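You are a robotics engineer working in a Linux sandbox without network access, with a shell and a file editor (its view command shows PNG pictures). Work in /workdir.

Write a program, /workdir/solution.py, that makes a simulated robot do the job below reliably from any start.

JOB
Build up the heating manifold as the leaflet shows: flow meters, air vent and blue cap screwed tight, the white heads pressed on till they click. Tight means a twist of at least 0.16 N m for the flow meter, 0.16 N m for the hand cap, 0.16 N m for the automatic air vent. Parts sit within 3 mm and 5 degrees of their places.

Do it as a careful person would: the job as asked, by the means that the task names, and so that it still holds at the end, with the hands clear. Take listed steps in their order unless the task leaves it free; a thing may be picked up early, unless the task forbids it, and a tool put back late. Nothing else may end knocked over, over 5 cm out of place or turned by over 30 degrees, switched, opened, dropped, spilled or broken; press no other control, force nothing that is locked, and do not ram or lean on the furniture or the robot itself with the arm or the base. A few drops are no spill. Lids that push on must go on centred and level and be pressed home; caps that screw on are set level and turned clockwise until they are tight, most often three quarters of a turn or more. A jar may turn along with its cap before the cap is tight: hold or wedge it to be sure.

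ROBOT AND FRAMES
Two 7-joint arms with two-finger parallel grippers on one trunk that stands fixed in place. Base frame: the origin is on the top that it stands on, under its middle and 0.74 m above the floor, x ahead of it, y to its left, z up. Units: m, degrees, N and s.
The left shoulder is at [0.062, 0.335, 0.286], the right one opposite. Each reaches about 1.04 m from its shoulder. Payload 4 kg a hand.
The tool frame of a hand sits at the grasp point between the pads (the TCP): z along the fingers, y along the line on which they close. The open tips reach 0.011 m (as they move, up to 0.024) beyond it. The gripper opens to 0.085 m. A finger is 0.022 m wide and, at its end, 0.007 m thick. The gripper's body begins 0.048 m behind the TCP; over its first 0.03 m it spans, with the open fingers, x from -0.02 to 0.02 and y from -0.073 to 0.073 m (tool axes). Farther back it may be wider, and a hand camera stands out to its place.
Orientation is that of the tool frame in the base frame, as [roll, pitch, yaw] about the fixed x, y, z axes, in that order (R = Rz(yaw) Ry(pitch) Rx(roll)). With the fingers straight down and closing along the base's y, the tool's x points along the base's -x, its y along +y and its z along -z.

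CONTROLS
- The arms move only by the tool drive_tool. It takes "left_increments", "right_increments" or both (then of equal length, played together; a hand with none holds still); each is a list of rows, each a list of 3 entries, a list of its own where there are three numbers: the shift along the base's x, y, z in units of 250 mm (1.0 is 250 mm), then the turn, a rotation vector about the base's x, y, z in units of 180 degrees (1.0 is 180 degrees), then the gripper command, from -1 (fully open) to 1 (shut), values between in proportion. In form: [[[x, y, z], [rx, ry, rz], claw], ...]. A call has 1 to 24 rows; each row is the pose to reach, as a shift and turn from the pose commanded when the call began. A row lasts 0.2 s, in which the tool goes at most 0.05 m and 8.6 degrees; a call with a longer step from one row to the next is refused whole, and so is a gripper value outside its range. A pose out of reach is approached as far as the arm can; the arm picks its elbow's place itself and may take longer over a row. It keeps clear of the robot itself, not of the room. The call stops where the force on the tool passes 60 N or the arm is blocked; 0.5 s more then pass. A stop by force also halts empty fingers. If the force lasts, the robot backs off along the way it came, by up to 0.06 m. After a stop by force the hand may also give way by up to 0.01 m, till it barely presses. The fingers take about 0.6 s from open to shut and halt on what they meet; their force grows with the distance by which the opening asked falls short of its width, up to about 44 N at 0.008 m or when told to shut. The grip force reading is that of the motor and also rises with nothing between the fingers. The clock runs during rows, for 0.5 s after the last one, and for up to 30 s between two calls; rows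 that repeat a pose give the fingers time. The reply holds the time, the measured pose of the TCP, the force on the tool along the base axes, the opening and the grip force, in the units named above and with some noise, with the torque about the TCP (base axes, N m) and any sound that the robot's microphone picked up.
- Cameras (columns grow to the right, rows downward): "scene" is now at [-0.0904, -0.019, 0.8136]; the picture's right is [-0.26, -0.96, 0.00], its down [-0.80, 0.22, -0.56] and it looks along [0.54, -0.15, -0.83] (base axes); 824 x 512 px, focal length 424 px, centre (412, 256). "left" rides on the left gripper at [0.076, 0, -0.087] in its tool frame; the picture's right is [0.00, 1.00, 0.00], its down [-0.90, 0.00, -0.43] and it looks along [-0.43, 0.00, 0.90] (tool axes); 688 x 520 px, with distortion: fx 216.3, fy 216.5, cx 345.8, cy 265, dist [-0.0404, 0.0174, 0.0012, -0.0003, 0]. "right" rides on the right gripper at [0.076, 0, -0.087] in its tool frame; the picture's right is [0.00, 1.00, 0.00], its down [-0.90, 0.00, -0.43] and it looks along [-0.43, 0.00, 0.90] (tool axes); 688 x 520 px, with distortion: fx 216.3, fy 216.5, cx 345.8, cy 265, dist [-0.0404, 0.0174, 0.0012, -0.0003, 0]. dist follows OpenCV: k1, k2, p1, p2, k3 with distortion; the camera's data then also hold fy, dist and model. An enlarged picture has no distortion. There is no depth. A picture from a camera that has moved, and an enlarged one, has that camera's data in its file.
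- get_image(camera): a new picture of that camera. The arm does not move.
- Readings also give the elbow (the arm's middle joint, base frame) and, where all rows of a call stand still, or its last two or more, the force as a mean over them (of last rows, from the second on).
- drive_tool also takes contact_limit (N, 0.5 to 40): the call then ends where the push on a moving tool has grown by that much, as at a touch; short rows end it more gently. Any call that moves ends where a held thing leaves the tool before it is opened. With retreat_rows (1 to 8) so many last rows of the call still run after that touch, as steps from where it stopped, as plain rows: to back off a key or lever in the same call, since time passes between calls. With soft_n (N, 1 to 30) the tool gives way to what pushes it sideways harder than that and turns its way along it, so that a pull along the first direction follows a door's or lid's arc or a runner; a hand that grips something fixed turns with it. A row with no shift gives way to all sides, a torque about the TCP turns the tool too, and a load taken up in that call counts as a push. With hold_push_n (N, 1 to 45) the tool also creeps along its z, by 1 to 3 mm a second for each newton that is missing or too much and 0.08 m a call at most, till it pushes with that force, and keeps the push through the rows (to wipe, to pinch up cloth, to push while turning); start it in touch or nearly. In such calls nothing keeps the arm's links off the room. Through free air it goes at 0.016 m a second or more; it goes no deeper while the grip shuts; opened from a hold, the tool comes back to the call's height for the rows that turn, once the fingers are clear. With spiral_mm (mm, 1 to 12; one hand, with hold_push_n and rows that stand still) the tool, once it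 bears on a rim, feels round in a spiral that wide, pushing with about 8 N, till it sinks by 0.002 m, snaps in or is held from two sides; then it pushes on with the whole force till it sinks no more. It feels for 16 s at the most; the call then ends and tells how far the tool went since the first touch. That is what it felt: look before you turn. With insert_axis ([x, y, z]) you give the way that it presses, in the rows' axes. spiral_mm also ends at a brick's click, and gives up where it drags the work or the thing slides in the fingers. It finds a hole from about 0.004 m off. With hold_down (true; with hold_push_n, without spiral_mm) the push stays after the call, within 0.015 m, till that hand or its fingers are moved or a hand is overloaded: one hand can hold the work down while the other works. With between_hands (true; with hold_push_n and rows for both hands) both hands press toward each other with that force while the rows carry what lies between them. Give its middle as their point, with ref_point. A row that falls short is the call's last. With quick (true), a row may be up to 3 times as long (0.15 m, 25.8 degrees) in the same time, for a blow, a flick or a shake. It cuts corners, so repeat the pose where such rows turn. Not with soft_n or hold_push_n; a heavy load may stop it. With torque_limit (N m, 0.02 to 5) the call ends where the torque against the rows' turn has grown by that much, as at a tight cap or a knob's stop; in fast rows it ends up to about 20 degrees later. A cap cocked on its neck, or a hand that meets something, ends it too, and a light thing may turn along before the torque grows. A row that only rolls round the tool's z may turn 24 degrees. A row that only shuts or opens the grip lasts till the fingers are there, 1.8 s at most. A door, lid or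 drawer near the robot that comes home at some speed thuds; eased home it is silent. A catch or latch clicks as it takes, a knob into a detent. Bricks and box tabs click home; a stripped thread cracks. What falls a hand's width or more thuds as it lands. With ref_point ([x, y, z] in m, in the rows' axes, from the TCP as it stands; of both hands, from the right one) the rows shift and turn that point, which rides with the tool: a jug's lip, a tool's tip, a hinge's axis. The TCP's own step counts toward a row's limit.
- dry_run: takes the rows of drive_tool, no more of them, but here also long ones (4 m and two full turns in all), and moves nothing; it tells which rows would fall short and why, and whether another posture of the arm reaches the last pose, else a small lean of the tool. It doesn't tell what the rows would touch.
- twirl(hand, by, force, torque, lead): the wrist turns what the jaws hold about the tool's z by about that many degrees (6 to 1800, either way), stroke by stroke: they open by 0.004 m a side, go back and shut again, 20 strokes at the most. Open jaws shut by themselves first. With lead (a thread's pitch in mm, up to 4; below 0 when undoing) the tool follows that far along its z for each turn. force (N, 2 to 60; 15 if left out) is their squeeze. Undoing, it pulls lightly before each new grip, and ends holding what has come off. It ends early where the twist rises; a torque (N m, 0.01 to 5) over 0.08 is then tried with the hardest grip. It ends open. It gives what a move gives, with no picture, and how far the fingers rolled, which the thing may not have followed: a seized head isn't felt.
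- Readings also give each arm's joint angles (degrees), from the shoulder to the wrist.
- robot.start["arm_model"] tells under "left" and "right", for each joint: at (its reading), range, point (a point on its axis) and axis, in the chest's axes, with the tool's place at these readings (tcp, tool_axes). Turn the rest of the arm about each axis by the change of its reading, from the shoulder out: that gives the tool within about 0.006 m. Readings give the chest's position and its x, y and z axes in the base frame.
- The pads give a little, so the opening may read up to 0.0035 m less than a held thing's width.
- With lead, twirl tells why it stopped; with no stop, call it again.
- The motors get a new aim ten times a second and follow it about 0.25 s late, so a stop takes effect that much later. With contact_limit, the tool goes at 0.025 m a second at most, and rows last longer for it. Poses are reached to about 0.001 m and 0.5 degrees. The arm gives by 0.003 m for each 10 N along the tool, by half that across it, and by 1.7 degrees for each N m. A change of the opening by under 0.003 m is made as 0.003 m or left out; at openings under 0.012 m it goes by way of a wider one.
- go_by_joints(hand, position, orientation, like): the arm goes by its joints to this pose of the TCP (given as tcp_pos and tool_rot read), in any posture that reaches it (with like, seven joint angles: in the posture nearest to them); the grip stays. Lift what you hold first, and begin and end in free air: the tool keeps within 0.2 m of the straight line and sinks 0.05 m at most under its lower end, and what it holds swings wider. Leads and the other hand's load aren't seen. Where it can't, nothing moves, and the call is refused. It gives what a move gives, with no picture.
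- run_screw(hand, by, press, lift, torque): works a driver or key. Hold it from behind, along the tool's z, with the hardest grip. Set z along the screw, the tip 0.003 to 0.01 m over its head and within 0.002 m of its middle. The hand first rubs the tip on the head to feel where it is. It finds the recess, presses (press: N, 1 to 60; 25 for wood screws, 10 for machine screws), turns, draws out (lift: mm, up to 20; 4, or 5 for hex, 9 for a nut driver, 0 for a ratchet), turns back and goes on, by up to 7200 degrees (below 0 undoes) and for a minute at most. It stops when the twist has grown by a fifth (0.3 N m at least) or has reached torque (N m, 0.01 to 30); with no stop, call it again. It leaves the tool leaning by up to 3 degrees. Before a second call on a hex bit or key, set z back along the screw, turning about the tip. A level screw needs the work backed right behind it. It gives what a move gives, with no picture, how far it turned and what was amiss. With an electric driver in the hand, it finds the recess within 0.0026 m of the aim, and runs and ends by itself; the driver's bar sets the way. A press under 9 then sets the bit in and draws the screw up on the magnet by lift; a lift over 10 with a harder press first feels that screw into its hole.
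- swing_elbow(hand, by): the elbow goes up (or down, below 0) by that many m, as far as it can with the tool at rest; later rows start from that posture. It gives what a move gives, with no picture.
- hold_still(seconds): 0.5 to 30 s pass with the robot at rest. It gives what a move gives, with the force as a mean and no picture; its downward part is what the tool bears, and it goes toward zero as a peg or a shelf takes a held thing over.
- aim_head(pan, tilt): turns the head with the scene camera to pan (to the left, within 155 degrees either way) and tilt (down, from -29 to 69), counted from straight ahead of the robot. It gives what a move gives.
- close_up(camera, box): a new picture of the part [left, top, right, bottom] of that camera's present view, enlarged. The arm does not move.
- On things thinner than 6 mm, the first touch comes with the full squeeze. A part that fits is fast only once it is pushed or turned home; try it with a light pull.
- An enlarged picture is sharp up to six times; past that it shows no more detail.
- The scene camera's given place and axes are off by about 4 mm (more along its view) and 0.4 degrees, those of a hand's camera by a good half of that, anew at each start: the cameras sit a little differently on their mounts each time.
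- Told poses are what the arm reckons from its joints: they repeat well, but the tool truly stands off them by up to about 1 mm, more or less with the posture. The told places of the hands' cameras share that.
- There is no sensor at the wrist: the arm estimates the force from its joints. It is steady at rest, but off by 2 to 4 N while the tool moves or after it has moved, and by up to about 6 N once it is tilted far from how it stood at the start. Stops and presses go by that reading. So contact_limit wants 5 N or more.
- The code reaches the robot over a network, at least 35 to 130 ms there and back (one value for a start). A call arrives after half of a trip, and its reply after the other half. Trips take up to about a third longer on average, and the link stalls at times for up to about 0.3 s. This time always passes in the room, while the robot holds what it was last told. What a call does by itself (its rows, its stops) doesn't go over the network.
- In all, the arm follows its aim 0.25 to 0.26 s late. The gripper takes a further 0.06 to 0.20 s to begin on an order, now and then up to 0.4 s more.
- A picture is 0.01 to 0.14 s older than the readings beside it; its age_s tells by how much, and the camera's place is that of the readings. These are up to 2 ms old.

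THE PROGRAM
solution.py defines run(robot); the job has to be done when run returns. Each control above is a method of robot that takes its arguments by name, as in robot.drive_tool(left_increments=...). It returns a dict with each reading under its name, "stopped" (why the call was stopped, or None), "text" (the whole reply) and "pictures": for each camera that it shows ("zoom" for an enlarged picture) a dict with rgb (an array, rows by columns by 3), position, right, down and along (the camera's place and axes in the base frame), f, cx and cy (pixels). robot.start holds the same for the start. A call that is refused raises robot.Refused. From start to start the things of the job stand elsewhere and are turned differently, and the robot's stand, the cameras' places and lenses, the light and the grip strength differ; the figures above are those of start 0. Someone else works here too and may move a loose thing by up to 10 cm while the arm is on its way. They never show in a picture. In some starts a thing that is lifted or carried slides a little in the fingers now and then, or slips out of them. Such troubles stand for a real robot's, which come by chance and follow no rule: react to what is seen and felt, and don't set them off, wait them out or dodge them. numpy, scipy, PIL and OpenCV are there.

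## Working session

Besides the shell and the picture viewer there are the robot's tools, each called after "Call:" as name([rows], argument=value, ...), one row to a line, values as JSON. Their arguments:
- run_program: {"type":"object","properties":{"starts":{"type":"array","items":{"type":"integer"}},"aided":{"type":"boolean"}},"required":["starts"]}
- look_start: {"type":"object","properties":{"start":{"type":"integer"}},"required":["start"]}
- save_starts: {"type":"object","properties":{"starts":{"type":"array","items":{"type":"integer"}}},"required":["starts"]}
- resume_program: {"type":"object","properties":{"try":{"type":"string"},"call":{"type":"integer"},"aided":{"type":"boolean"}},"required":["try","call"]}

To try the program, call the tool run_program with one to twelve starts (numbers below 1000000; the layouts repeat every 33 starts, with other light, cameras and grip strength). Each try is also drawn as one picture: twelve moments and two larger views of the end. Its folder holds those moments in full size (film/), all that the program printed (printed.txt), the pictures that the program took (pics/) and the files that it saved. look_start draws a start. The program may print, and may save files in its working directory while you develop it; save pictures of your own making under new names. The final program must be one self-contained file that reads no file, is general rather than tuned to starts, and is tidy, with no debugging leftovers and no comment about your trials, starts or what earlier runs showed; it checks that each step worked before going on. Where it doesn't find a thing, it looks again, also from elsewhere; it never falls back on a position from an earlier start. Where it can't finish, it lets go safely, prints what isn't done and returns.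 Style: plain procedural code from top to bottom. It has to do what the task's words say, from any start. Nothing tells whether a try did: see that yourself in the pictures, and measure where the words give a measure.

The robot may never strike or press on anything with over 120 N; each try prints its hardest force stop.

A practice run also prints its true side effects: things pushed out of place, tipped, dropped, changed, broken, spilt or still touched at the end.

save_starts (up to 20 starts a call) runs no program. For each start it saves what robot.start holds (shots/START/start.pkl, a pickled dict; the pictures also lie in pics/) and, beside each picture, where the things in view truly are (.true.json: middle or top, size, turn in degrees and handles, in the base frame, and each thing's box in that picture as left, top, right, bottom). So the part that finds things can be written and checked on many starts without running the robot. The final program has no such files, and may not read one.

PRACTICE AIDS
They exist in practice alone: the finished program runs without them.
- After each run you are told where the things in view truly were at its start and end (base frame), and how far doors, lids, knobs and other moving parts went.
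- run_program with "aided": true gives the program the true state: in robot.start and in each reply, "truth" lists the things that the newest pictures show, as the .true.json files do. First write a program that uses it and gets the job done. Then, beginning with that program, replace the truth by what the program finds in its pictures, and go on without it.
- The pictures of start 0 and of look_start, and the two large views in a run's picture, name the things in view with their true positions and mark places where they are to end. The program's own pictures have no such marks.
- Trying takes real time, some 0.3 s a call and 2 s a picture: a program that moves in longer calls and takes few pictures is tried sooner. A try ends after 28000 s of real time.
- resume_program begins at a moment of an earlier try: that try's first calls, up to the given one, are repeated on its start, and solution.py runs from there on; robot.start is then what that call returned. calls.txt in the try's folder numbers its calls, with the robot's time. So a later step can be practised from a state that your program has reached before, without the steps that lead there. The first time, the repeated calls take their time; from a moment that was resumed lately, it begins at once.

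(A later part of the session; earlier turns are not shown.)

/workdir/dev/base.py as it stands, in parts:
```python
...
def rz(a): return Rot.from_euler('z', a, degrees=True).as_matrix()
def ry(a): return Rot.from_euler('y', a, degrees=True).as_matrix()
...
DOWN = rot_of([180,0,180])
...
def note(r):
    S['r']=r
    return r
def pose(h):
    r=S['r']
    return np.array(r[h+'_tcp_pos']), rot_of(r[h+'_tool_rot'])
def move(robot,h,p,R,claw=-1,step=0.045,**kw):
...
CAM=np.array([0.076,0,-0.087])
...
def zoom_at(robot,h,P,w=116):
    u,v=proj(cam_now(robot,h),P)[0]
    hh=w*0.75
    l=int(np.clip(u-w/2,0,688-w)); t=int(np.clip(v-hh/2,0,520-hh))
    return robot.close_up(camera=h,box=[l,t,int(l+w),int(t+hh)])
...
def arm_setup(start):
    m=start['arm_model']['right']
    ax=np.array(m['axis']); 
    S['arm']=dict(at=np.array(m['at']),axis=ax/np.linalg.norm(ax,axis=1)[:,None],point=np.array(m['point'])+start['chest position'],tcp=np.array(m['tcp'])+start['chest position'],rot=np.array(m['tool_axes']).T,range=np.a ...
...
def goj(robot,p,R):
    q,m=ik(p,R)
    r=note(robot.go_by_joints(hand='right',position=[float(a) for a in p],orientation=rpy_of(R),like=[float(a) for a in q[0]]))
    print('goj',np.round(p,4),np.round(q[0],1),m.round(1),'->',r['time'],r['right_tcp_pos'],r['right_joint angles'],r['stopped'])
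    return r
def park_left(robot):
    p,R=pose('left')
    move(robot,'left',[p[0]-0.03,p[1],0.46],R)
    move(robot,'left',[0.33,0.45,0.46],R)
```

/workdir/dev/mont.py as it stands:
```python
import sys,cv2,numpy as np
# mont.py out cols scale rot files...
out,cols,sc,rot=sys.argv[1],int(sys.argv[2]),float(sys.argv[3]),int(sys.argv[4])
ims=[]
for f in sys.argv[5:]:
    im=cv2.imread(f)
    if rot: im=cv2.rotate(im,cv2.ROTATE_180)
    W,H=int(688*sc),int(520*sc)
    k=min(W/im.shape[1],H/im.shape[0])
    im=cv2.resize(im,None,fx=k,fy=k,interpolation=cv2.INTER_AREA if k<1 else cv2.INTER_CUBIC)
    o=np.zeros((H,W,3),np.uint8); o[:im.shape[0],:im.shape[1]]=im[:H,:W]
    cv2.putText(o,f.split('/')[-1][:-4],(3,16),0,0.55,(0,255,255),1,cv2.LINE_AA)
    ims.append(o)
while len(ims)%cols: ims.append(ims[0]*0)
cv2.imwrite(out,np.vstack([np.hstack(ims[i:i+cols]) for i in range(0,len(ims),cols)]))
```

```bash
cd /workdir; P=runs/009_start0/pics; ls $P/*.png | tr '\n' ' '; python3 dev/mont.py pics/m.png 3 0.9 0 $(ls $P/*zoom.png | sed -n 1,8p);  python3 dev/mont.py pics/m2.png 3 0.9 0 $(ls $P/*zoom.png | sed -n 9,14p); python3 dev/mont.py pics/m3.png 3 0.9 0 $(ls $P/*.png | tail -8)
```

```text
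runs/009_start0/pics/000_left.png runs/009_start0/pics/000_right.png runs/009_start0/pics/000_scene.png runs/009_start0/pics/005_scene.png runs/009_start0/pics/009_zoom.png runs/009_start0/pics/011_zoom.png runs/009_start0/pics/014_zoom.png runs/009_start0/pics/016_zoom.png runs/009_start0/pics/018_zoom.png runs/009_start0/pics/019_zoom.png runs/009_start0/pics/024_zoom.png runs/009_start0/pics/025_zoom.png runs/009_start0/pics/029_zoom.png runs/009_start0/pics/031_zoom.png runs/009_start0/pics/033_zoom.png runs/009_start0/pics/037_zoom.png runs/009_start0/pics/042_zoom.png runs/009_start0/pics/047_zoom.png runs/009_start0/pics/051_zoom.png runs/009_start0/pics/054_zoom.png runs/009_start0/pics/057_zoom.png runs/009_start0/pics/060_zoom.png runs/009_start0/pics/063_right.png runs/009_start0/pics/064_zoom.png runs/009_start0/pics/066_right.png runs/009_start0/pics/068_scene.png 
```

View /workdir/pics/m.png

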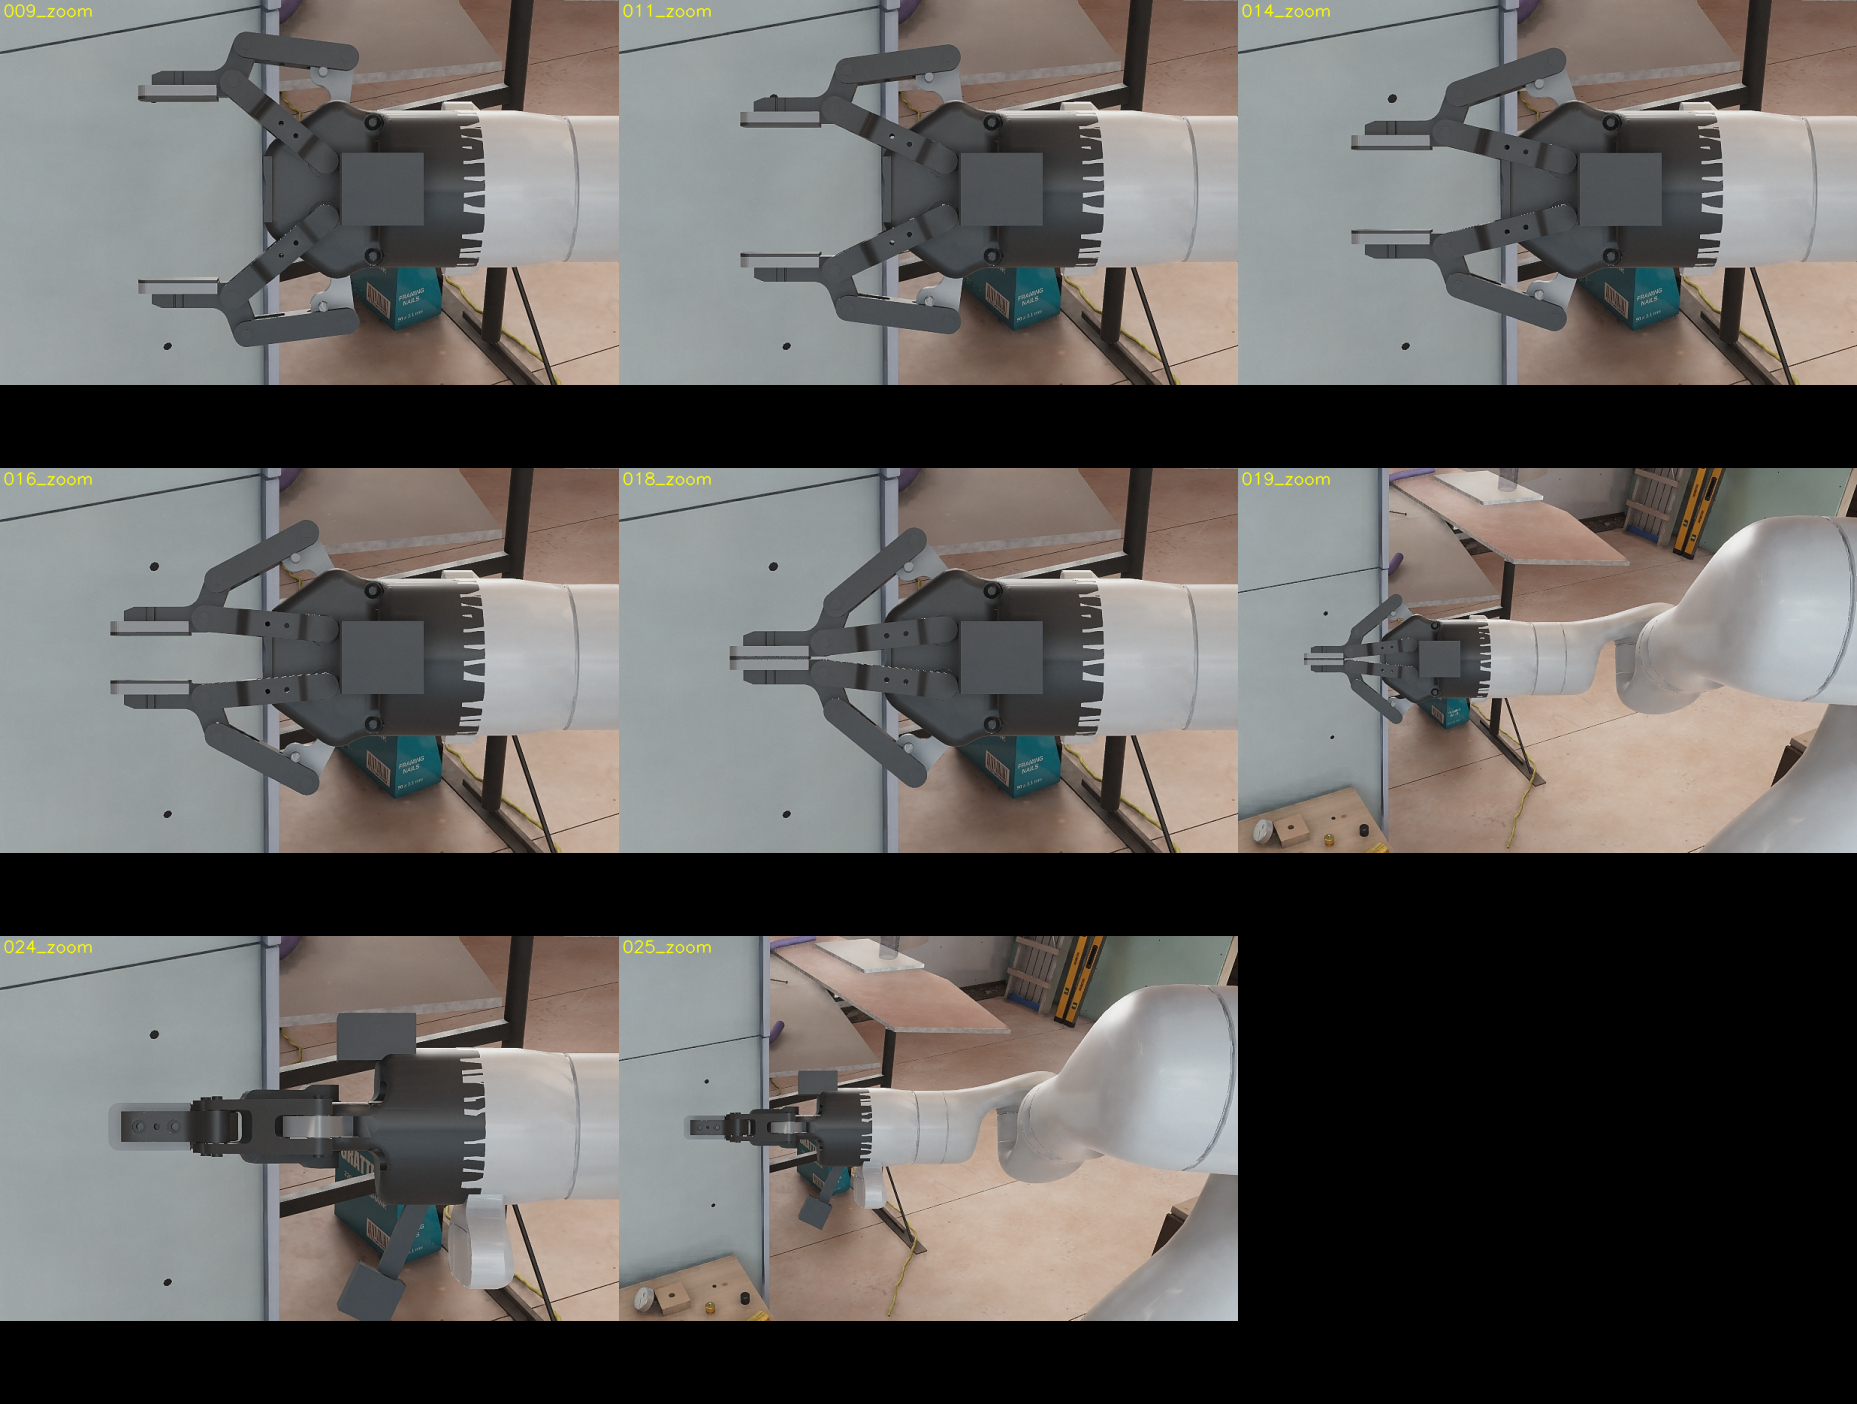

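View /workdir/pics/m2.png

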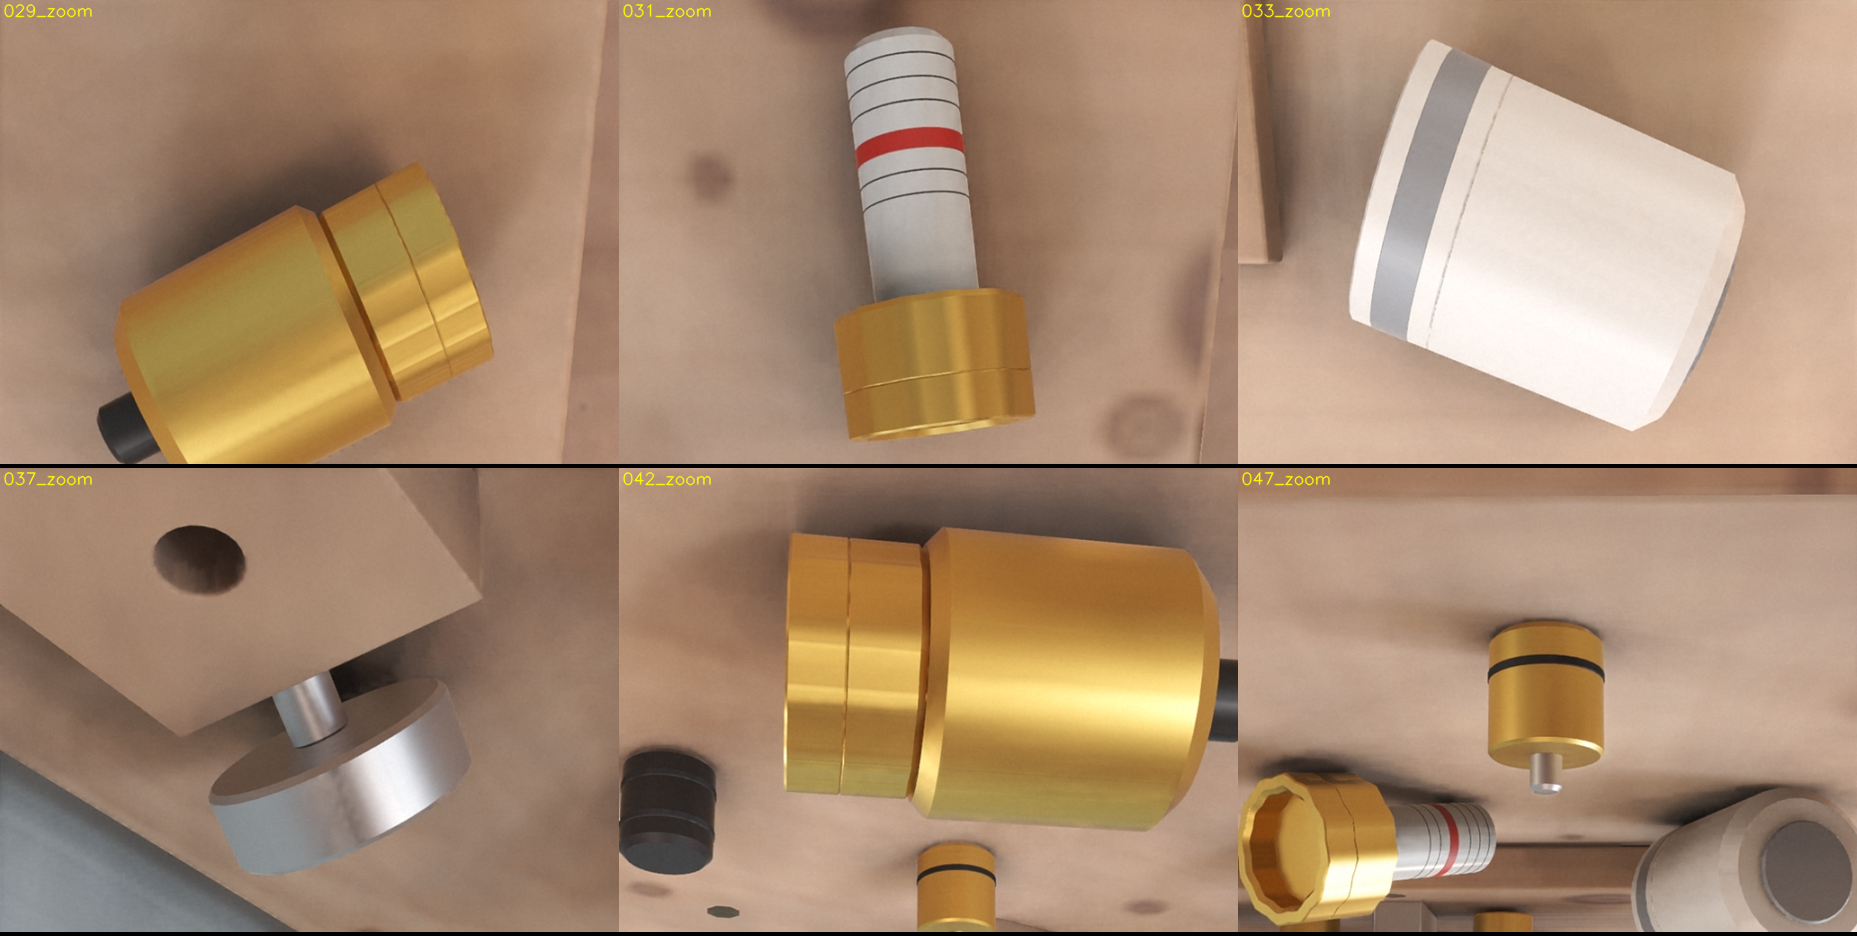

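View /workdir/pics/m3.png

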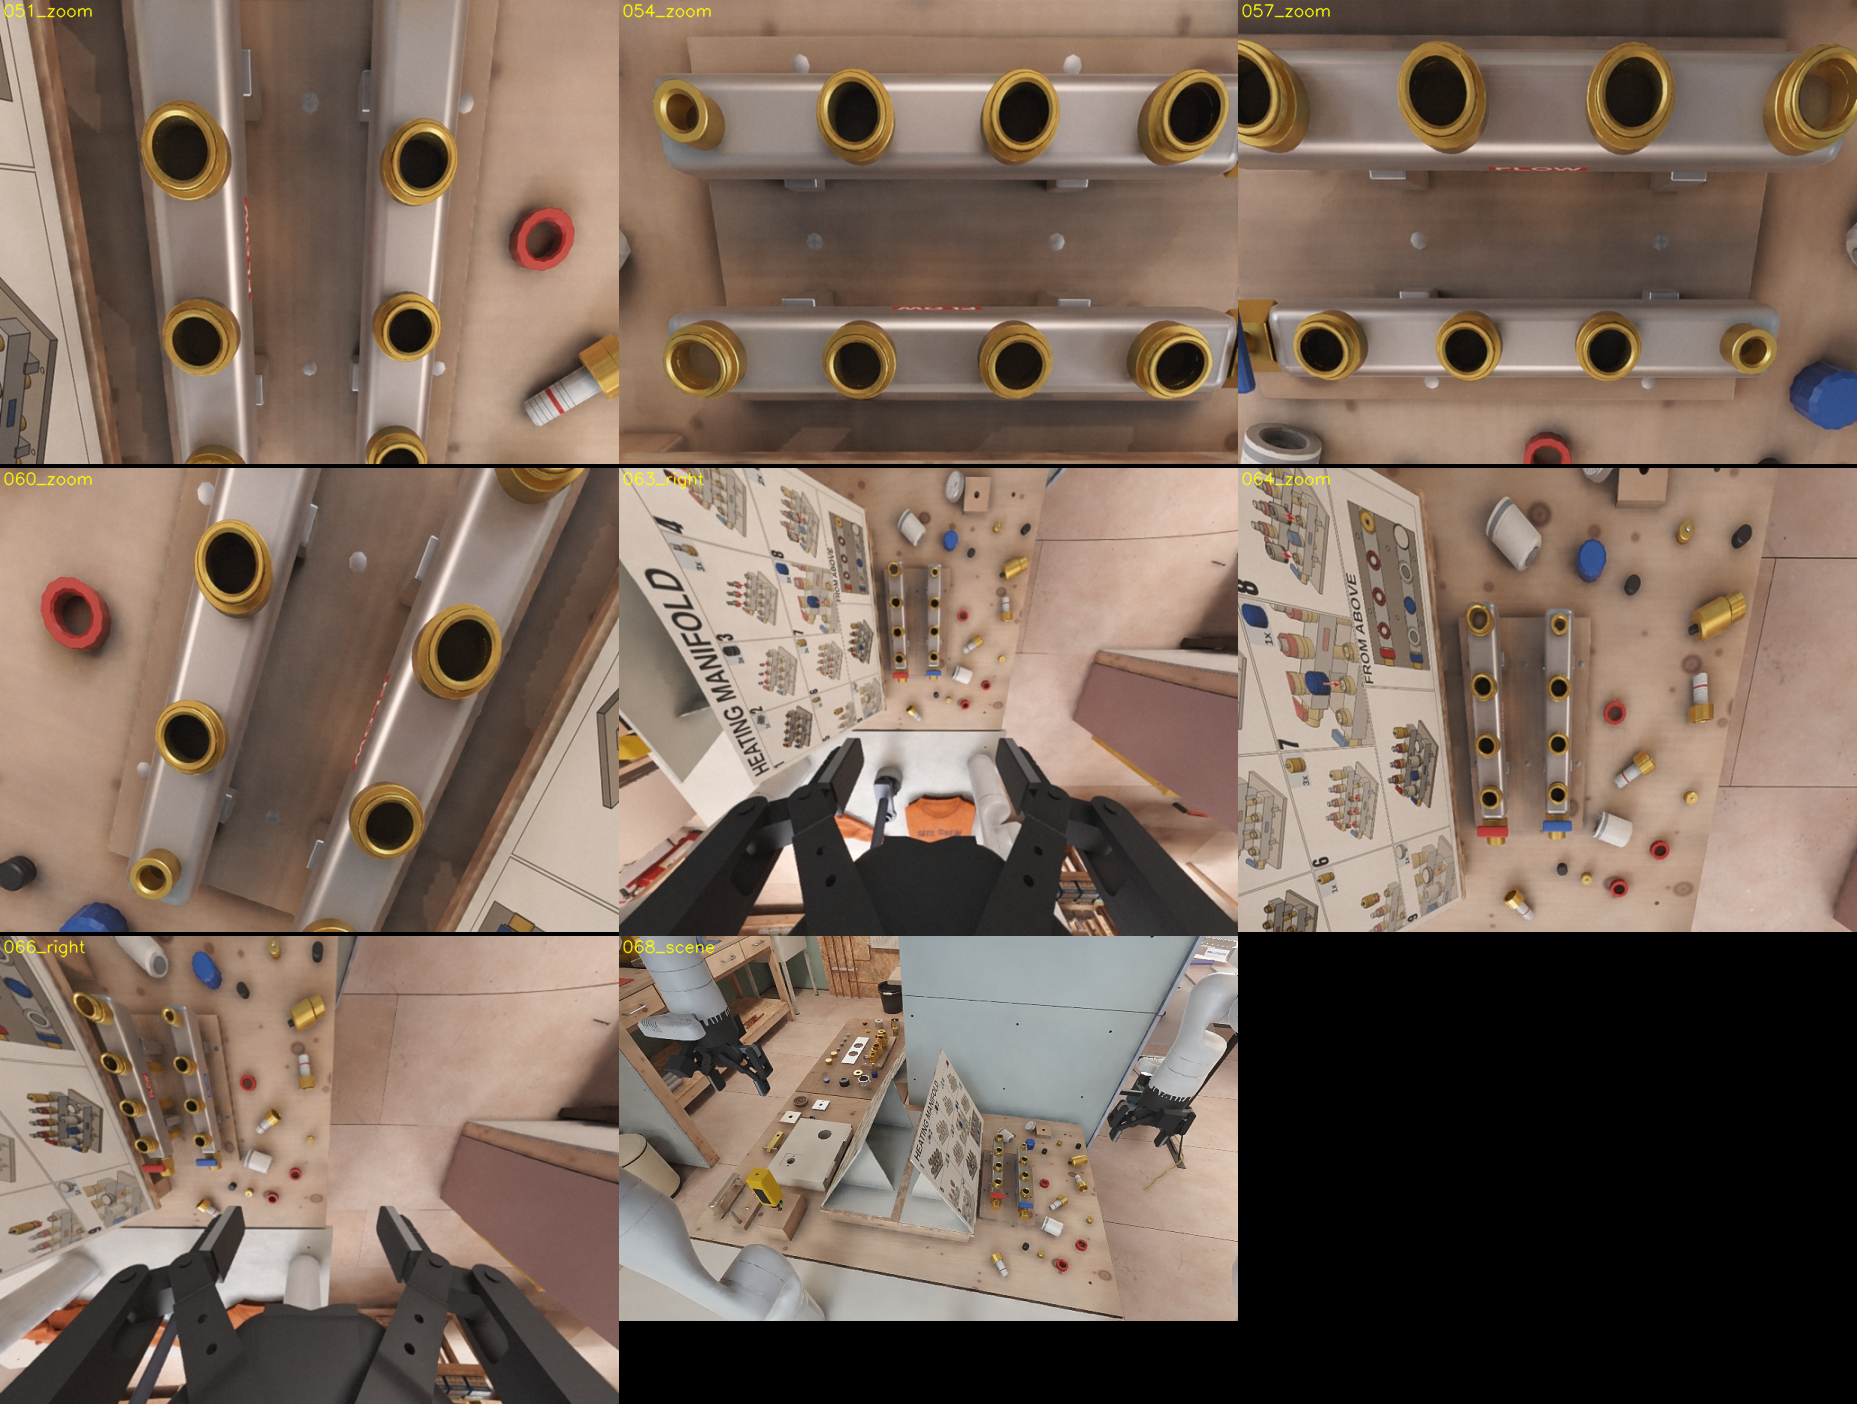

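```bash
cd /workdir
cat dev/base.py > solution.py; cat >> solution.py <<'E'
def run(robot):
    note(robot.start); arm_setup(robot.start)
    park_left(robot)
    m=[t for t in robot.start['truth'] if t['name']=='heating manifold'][0]
    c=np.array(m['centre'])+[0.02,0,0]; c[2]=0.09
    D=[]
    def shot(tag,pic):
        r=note(robot.hold_still(seconds=0.5))
        D.append(dict(tag=tag,pic=pic['pictures']['zoom'],tcp=r['right_tcp_pos'],rot=r['right_tool_rot'],q=r['right_joint angles'],w=r['right_opening'],m=m))
    P=c+[0,0,0.16]
    goj(robot,P,rz(50)@DOWN)
    for yaw in [50,140,230,320]:
        move(robot,'right',P,rz(yaw)@DOWN)
        shot('spin',zoom_at(robot,'right',c,200))
    for claw in [-1,0.3]:
        note(robot.drive_tool(right_increments=[[[0,0,0],[0,0,0],claw]]*5))
        for sgn in ([-1,1] if claw<0 else [0]):
            p,R=pose('right')
            shot('finger',zoom_at(robot,'right',p+R@[0,sgn*0.045,0.0],116))
    note(robot.drive_tool(right_increments=[[[0,0,0],[0,0,0],-1]]*5))
    for yaw,tilt,h in [(180,25,0.2),(90,25,0.2),(270,25,0.2),(270,-10,0.2),(180,0,0.13),(180,0,0.3)]:
        R=rz(yaw)@DOWN@ry(tilt)
        goj(robot,c+[0,0,h]-R@CAM,R)
        shot('free',zoom_at(robot,'right',c,min(330,int(44/h))))
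    pickle.dump(D,open('cal.pkl','wb'))
E
```

```text
(no output)
```

Call:
run_program(starts=[0,7,15,24], aided=true)

```text
start 0: the program ran to its end; ended at 76 s after 42 calls; force stops 0; side effects: none; picture: runs/010_start0/film.png
truly, at the start (base frame, m): heating manifold middle [0.524, -0.12, 0.053], turned 0.0 degrees; seat bush middle [0.683, -0.244, 0.009], turned 21.0 degrees; lock ring middle [0.301, -0.26, 0.006], turned 93.0 degrees; valve insert middle [0.319, -0.208, 0.011], turned -141.0 degrees; seat bush middle [0.333, -0.17, 0.009], turned 144.0 degrees; lock ring middle [0.364, -0.316, 0.006], turned 46.0 degrees; valve insert middle [0.443, -0.349, 0.011], turned 58.0 degrees; seat bush middle [0.726, -0.36, 0.009], turned -56.0 degrees; lock ring middle [0.551, -0.234, 0.006], turned 4.0 degrees; valve insert middle [0.729, -0.297, 0.011], turned -27.0 degrees; dial thermometer middle [0.787, -0.206, 0.013], turned -10.0 degrees; flow meter middle [0.479, -0.264, 0.013], turned 131.0 degrees; flow meter middle [0.272, -0.104, 0.013], turned -146.0 degrees; flow meter middle [0.568, -0.341, 0.013], turned 7.0 degrees; actuator head middle [0.399, -0.241, 0.019], turned 69.0 degrees; actuator head middle [0.722, -0.112, 0.019], turned 48.0 degrees
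truly, at the end (base frame, m): heating manifold middle [0.524, -0.12, 0.053], turned 0.0 degrees; seat bush middle [0.683, -0.244, 0.009], turned 21.0 degrees; lock ring middle [0.301, -0.26, 0.006], turned 93.0 degrees; valve insert middle [0.319, -0.208, 0.011], turned -141.0 degrees; seat bush middle [0.333, -0.17, 0.009], turned 144.0 degrees; lock ring middle [0.364, -0.316, 0.006], turned 46.0 degrees; valve insert middle [0.443, -0.349, 0.011], turned 58.0 degrees; seat bush middle [0.726, -0.36, 0.009], turned -56.0 degrees; lock ring middle [0.551, -0.234, 0.006], turned 4.0 degrees; valve insert middle [0.729, -0.297, 0.011], turned -27.0 degrees; dial thermometer middle [0.787, -0.206, 0.013], turned -10.0 degrees; flow meter middle [0.479, -0.264, 0.013], turned 131.0 degrees; flow meter middle [0.272, -0.104, 0.013], turned -146.0 degrees; flow meter middle [0.568, -0.341, 0.013], turned 7.0 degrees; actuator head middle [0.399, -0.241, 0.019], turned 69.0 degrees; actuator head middle [0.722, -0.112, 0.019], turned 48.0 degrees
goj [ 0.544 -0.12   0.25 ] [  23.3   32.2    0.    72.9   -0.    74.8 -153.3] [21.7] -> 10.9 [0.5441, -0.1207, 0.2503] [22.9, 32.3, -0.4, 72.8, 0.1, 75.0, -153.3] None
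goj [ 0.5119 -0.12    0.179 ] [ 33.   21.8   0.  111.8  29.2  28.2 -56.7] [33.2] -> 41.9 [0.5121, -0.1197, 0.1791] [33.1, 21.8, 0.3, 111.7, 28.5, 28.1, -55.9] None
goj [ 0.544  -0.0879  0.179 ] [  37.5   48.5    0.    61.1   19.6   86.5 -131.5] [30.5] -> 47.5 [0.5437, -0.0878, 0.1783] [38.4, 48.5, 2.1, 61.2, 18.2, 86.1, -130.6] None
goj [ 0.544  -0.1521  0.179 ] [  5.4  32.9   0.   92.  -30.3  56.6 101.9] [53.] -> 61.1 [0.5444, -0.1521, 0.1793] [5.2, 32.9, -0.3, 91.9, -30.1, 56.6, 101.9] None
goj [ 0.544  -0.21    0.2175] [19.6 32.1  0.  80.3  9.9 71.3 66.9] [45.7] -> 65.0 [0.544, -0.2101, 0.2174] [19.4, 32.2, -0.2, 80.1, 10.0, 71.4, 66.8] None
goj [ 0.468 -0.12   0.133] [ 27.1  31.3   0.   98.8   0.   49.9 -27.1] [46.2] -> 71.6 [0.4683, -0.1202, 0.1327] [28.0, 31.4, 1.1, 98.7, -0.4, 50.0, -26.6] None
goj [ 0.468 -0.12   0.303] [ 27.1  21.1   0.   81.   -0.   77.9 -27.1] [39.1] -> 74.9 [0.4678, -0.1202, 0.3038] [28.0, 21.0, 1.1, 81.0, -0.1, 78.0, -26.8] None

start 7: the program ran to its end; ended at 77 s after 42 calls; force stops 0; side effects: none; picture: runs/010_start7/film.png
truly, at the start (base frame, m): heating manifold middle [0.508, -0.132, 0.053], turned -5.0 degrees; seat bush middle [0.439, -0.297, 0.009], turned 138.0 degrees; lock ring middle [0.302, -0.122, 0.006], turned -136.0 degrees; valve insert middle [0.696, -0.137, 0.011], turned 100.0 degrees; seat bush middle [0.696, -0.339, 0.009], turned -168.0 degrees; lock ring middle [0.371, -0.317, 0.006], turned -21.0 degrees; valve insert middle [0.483, -0.294, 0.011], turned -28.0 degrees; seat bush middle [0.421, -0.247, 0.009], turned 75.0 degrees; lock ring middle [0.378, -0.254, 0.006], turned -101.0 degrees; valve insert middle [0.785, -0.168, 0.011], turned -121.0 degrees; dial thermometer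 middle [0.784, -0.064, 0.016], turned -48.0 degrees; flow meter middle [0.616, -0.274, 0.013], turned 170.0 degrees; flow meter middle [0.26, -0.23, 0.013], turned -104.0 degrees; flow meter middle [0.246, -0.327, 0.013], turned -73.0 degrees; actuator head middle [0.696, -0.236, 0.024], turned -11.0 degrees; actuator head middle [0.792, -0.372, 0.019], turned -138.0 degrees
truly, at the end (base frame, m): heating manifold middle [0.508, -0.132, 0.053], turned -5.0 degrees; seat bush middle [0.439, -0.297, 0.009], turned 138.0 degrees; lock ring middle [0.302, -0.122, 0.006], turned -136.0 degrees; valve insert middle [0.696, -0.137, 0.011], turned 100.0 degrees; seat bush middle [0.696, -0.339, 0.009], turned -168.0 degrees; lock ring middle [0.371, -0.317, 0.006], turned -21.0 degrees; valve insert middle [0.483, -0.294, 0.011], turned -28.0 degrees; seat bush middle [0.421, -0.247, 0.009], turned 75.0 degrees; lock ring middle [0.378, -0.254, 0.006], turned -101.0 degrees; valve insert middle [0.785, -0.168, 0.011], turned -121.0 degrees; dial thermometer middle [0.784, -0.064, 0.016], turned -48.0 degrees; flow meter middle [0.616, -0.274, 0.013], turned 170.0 degrees; flow meter middle [0.26, -0.23, 0.013], turned -104.0 degrees; flow meter middle [0.246, -0.327, 0.013], turned -73.0 degrees; actuator head middle [0.696, -0.236, 0.024], turned -11.0 degrees; actuator head middle [0.792, -0.372, 0.019], turned -138.0 degrees
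goj [ 0.528 -0.132  0.25 ] [  22.8   29.6    0.    77.5    0.    72.9 -152.8] [22.2] -> 11.2 [0.528, -0.132, 0.25] [23.8, 29.5, 1.9, 77.5, -1.2, 73.0, -151.9] None
goj [ 0.4959 -0.132   0.179 ] [ 32.8  19.7   0.  115.4  30.5  26.8 -58. ] [29.6] -> 42.9 [0.4957, -0.1316, 0.1789] [32.6, 19.7, -0.4, 115.4, 30.9, 26.9, -58.2] None
goj [ 0.528  -0.0999  0.179 ] [  37.5   45.6    0.    66.9   19.7   83.7 -132.5] [33.3] -> 48.6 [0.5282, -0.0995, 0.179] [39.0, 45.6, 3.1, 66.9, 17.6, 83.3, -130.9] None
goj [ 0.528  -0.1641  0.179 ] [  4.1  31.    0.   95.6 -30.7  55.7 103.9] [49.4] -> 62.3 [0.5283, -0.1645, 0.1794] [2.9, 31.0, -1.7, 95.6, -29.8, 55.1, 103.3] None
goj [ 0.528  -0.222   0.2175] [18.9 29.7  0.  84.5 10.1 69.4 67.2] [47.6] -> 66.2 [0.5286, -0.2221, 0.2174] [19.2, 29.7, 0.6, 84.4, 9.7, 69.3, 67.7] None
goj [ 0.452 -0.132  0.133] [ 26.6  29.2   0.  102.8   0.   48.  -26.6] [42.2] -> 72.9 [0.4518, -0.1321, 0.1326] [26.7, 29.2, 0.2, 102.9, -0.2, 47.8, -26.1] None
goj [ 0.452 -0.132  0.303] [ 26.6  18.5   0.   84.9   0.   76.7 -26.6] [40.3] -> 76.3 [0.4517, -0.1315, 0.3036] [26.8, 18.3, 0.1, 84.9, -0.1, 76.6, -26.3] None

start 15: the program ran to its end; ended at 75 s after 42 calls; force stops 0; side effects: none; picture: runs/010_start15/film.png
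truly, at the start (base frame, m): heating manifold middle [0.574, -0.22, 0.053], turned 0.0 degrees; seat bush middle [0.731, -0.453, 0.009], turned 159.0 degrees; lock ring middle [0.336, -0.25, 0.006], turned 41.0 degrees; valve insert middle [0.468, -0.337, 0.011], turned -111.0 degrees; seat bush middle [0.847, -0.432, 0.009], turned 89.0 degrees; lock ring middle [0.381, -0.362, 0.006], turned -68.0 degrees; valve insert middle [0.741, -0.229, 0.011], turned -138.0 degrees; seat bush middle [0.612, -0.473, 0.009], turned -120.0 degrees; lock ring middle [0.448, -0.413, 0.006], turned 45.0 degrees; dial thermometer middle [0.797, -0.211, 0.016], turned -1.0 degrees; flow meter middle [0.317, -0.44, 0.013], turned -69.0 degrees; flow meter middle [0.394, -0.168, 0.013], turned 161.0 degrees; flow meter middle [0.536, -0.366, 0.013], turned 41.0 degrees; actuator head middle [0.665, -0.429, 0.019], turned 66.0 degrees; actuator head middle [0.622, -0.35, 0.019], turned -74.0 degrees; hand cap middle [0.693, -0.346, 0.014], turned 41.0 degrees
truly, at the end (base frame, m): heating manifold middle [0.574, -0.22, 0.053], turned 0.0 degrees; seat bush middle [0.731, -0.453, 0.009], turned 159.0 degrees; lock ring middle [0.336, -0.25, 0.006], turned 41.0 degrees; valve insert middle [0.468, -0.337, 0.011], turned -111.0 degrees; lock ring middle [0.381, -0.362, 0.006], turned -68.0 degrees; valve insert middle [0.741, -0.229, 0.011], turned -138.0 degrees; seat bush middle [0.612, -0.473, 0.009], turned -120.0 degrees; lock ring middle [0.448, -0.413, 0.006], turned 45.0 degrees; dial thermometer middle [0.797, -0.211, 0.016], turned -1.0 degrees; flow meter middle [0.317, -0.44, 0.013], turned -69.0 degrees; flow meter middle [0.394, -0.168, 0.013], turned 161.0 degrees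; flow meter middle [0.536, -0.366, 0.013], turned 41.0 degrees; actuator head middle [0.665, -0.429, 0.019], turned 66.0 degrees; actuator head middle [0.622, -0.35, 0.019], turned -74.0 degrees; hand cap middle [0.693, -0.346, 0.014], turned 41.0 degrees; automatic air vent middle [0.785, -0.41, 0.017], turned -179.0 degrees
goj [ 0.594 -0.22   0.25 ] [  11.5   34.7    0.    68.7    0.    76.7 -141.5] [33.5] -> 9.4 [0.5939, -0.2195, 0.2503] [11.5, 34.7, -0.2, 68.5, 0.1, 76.8, -141.6] None
goj [ 0.5619 -0.22    0.179 ] [ 16.3  22.2   0.  111.3  17.4  23.4 -30.9] [33.7] -> 40.1 [0.5622, -0.2195, 0.1792] [15.4, 22.3, -1.3, 110.8, 18.3, 24.2, -31.6] None
goj [ 0.594  -0.1879  0.179 ] [  27.    46.8    0.    64.5   22.4   81.3 -122.9] [35.7] -> 46.5 [0.594, -0.1882, 0.1791] [27.9, 46.9, 2.0, 64.2, 21.0, 81.4, -121.6] None
goj [ 0.594  -0.2521  0.179 ] [ -5.8  38.7   0.   80.9 -27.5  65.8 108.4] [51.2] -> 59.9 [0.5943, -0.252, 0.1786] [-7.0, 39.0, -2.1, 80.4, -26.0, 65.7, 107.3] None
goj [ 0.594  -0.31    0.2175] [ 7.7 35.3  0.  74.5 10.4 71.8 78.8] [45.2] -> 63.6 [0.5945, -0.3101, 0.2175] [7.7, 35.6, 0.0, 74.0, 10.5, 72.3, 78.8] None
goj [ 0.518 -0.22   0.133] [ 13.4  32.6   0.   96.4  -0.   51.  -13.4] [48.6] -> 70.1 [0.5175, -0.2204, 0.1333] [13.6, 32.6, 0.3, 96.4, 0.0, 51.2, -13.2] None
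goj [ 0.518 -0.22   0.303] [ 13.4  22.8   0.   78.5   0.   78.7 -13.4] [38.3] -> 73.3 [0.5181, -0.2199, 0.303] [13.7, 22.8, 0.3, 78.4, 0.0, 78.8, -13.1] None

start 24: the program ran to its end; ended at 77 s after 42 calls; force stops 0; side effects: none; picture: runs/010_start24/film.png
truly, at the start (base frame, m): heating manifold middle [0.447, -0.128, 0.053], turned -2.0 degrees; seat bush middle [0.639, -0.06, 0.009], turned 106.0 degrees; lock ring middle [0.446, -0.269, 0.006], turned 174.0 degrees; valve insert middle [0.557, -0.337, 0.011], turned -178.0 degrees; seat bush middle [0.382, -0.275, 0.009], turned -176.0 degrees; lock ring middle [0.505, -0.339, 0.006], turned -19.0 degrees; valve insert middle [0.539, -0.253, 0.011], turned 160.0 degrees; seat bush middle [0.257, -0.223, 0.009], turned -12.0 degrees; lock ring middle [0.291, -0.302, 0.006], turned 139.0 degrees; valve insert middle [0.388, -0.319, 0.011], turned 118.0 degrees; dial thermometer middle [0.766, -0.274, 0.016], turned -130.0 degrees; flow meter middle [0.204, -0.343, 0.013], turned -152.0 degrees; flow meter middle [0.436, -0.369, 0.013], turned 169.0 degrees; flow meter middle [0.265, -0.103, 0.013], turned -78.0 degrees; actuator head middle [0.616, -0.259, 0.019], turned 91.0 degrees; actuator head middle [0.706, -0.094, 0.019], turned 41.0 degrees
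truly, at the end (base frame, m): heating manifold middle [0.447, -0.128, 0.053], turned -2.0 degrees; seat bush middle [0.639, -0.06, 0.009], turned 106.0 degrees; lock ring middle [0.446, -0.269, 0.006], turned 174.0 degrees; valve insert middle [0.557, -0.337, 0.011], turned -178.0 degrees; seat bush middle [0.382, -0.275, 0.009], turned -176.0 degrees; lock ring middle [0.505, -0.339, 0.006], turned -19.0 degrees; valve insert middle [0.539, -0.253, 0.011], turned 160.0 degrees; seat bush middle [0.257, -0.223, 0.009], turned -12.0 degrees; lock ring middle [0.291, -0.302, 0.006], turned 139.0 degrees; valve insert middle [0.388, -0.319, 0.011], turned 118.0 degrees; dial thermometer middle [0.766, -0.274, 0.016], turned -130.0 degrees; flow meter middle [0.204, -0.343, 0.013], turned -152.0 degrees; flow meter middle [0.436, -0.369, 0.013], turned 169.0 degrees; flow meter middle [0.265, -0.103, 0.013], turned -78.0 degrees; actuator head middle [0.616, -0.259, 0.019], turned 91.0 degrees; actuator head middle [0.706, -0.094, 0.019], turned 41.0 degrees
goj [ 0.467 -0.128  0.25 ] [  26.2   22.6    0.    88.8    0.    68.6 -156.2] [18.8] -> 8.1 [0.4666, -0.1277, 0.2498] [27.7, 22.7, 2.0, 88.6, -0.8, 68.9, -155.8] None
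goj [ 0.4349 -0.128   0.179 ] [ 39.4  14.6   0.  123.3  36.3  27.  -69.8] [21.7] -> 41.2 [0.4353, -0.1278, 0.1786] [38.2, 14.8, -1.5, 123.2, 37.4, 27.2, -70.6] None
goj [ 0.467  -0.0959  0.179 ] [  41.7   39.9    0.    78.4   18.7   79.5 -138.1] [36.9] -> 46.7 [0.467, -0.0961, 0.1787] [43.4, 40.0, 2.9, 78.2, 17.0, 79.4, -136.6] None
goj [ 0.467  -0.1601  0.179 ] [  5.3  24.5   0.  107.3 -32.9  50.7 106.4] [37.7] -> 61.0 [0.4667, -0.1602, 0.1787] [5.2, 24.4, -0.4, 107.3, -32.4, 50.6, 105.9] None
goj [ 0.467  -0.218   0.2175] [22.  22.9  0.  95.8 10.2 65.4 63.4] [49.2] -> 65.3 [0.4665, -0.2178, 0.2178] [22.3, 22.7, 0.3, 96.1, 10.0, 65.1, 63.4] None
goj [ 0.391 -0.128  0.133] [ 31.2  24.    0.  112.4  -0.   43.6 -31.2] [32.6] -> 72.2 [0.391, -0.1275, 0.1327] [31.9, 24.1, 0.8, 112.2, -0.3, 43.9, -30.9] None
goj [ 0.391 -0.128  0.303] [ 31.2  11.7   0.   94.    0.   74.3 -31.2] [42.7] -> 75.8 [0.3909, -0.1281, 0.3035] [31.7, 11.6, 0.5, 94.1, 0.0, 74.3, -31.2] None
```

```bash
cd /workdir; ls runs/010_start0; python3 - <<'E'
import pickle,cv2,numpy as np
ims=[]
for s in [0,7,15,24]:
    D=pickle.load(open(f'runs/010_start{s}/cal.pkl','rb'))
    ims.append(np.hstack([cv2.resize(D[i]['pic']['rgb'][...,::-1],(400,300),interpolation=cv2.INTER_AREA) for i in (0,4,6,11)]))
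cv2.imwrite('pics/m.png',np.vstack(ims[1:]))
E
```

```text
cal.pkl
calls.txt
film
film.png
pics
printed.txt
solution.py
```

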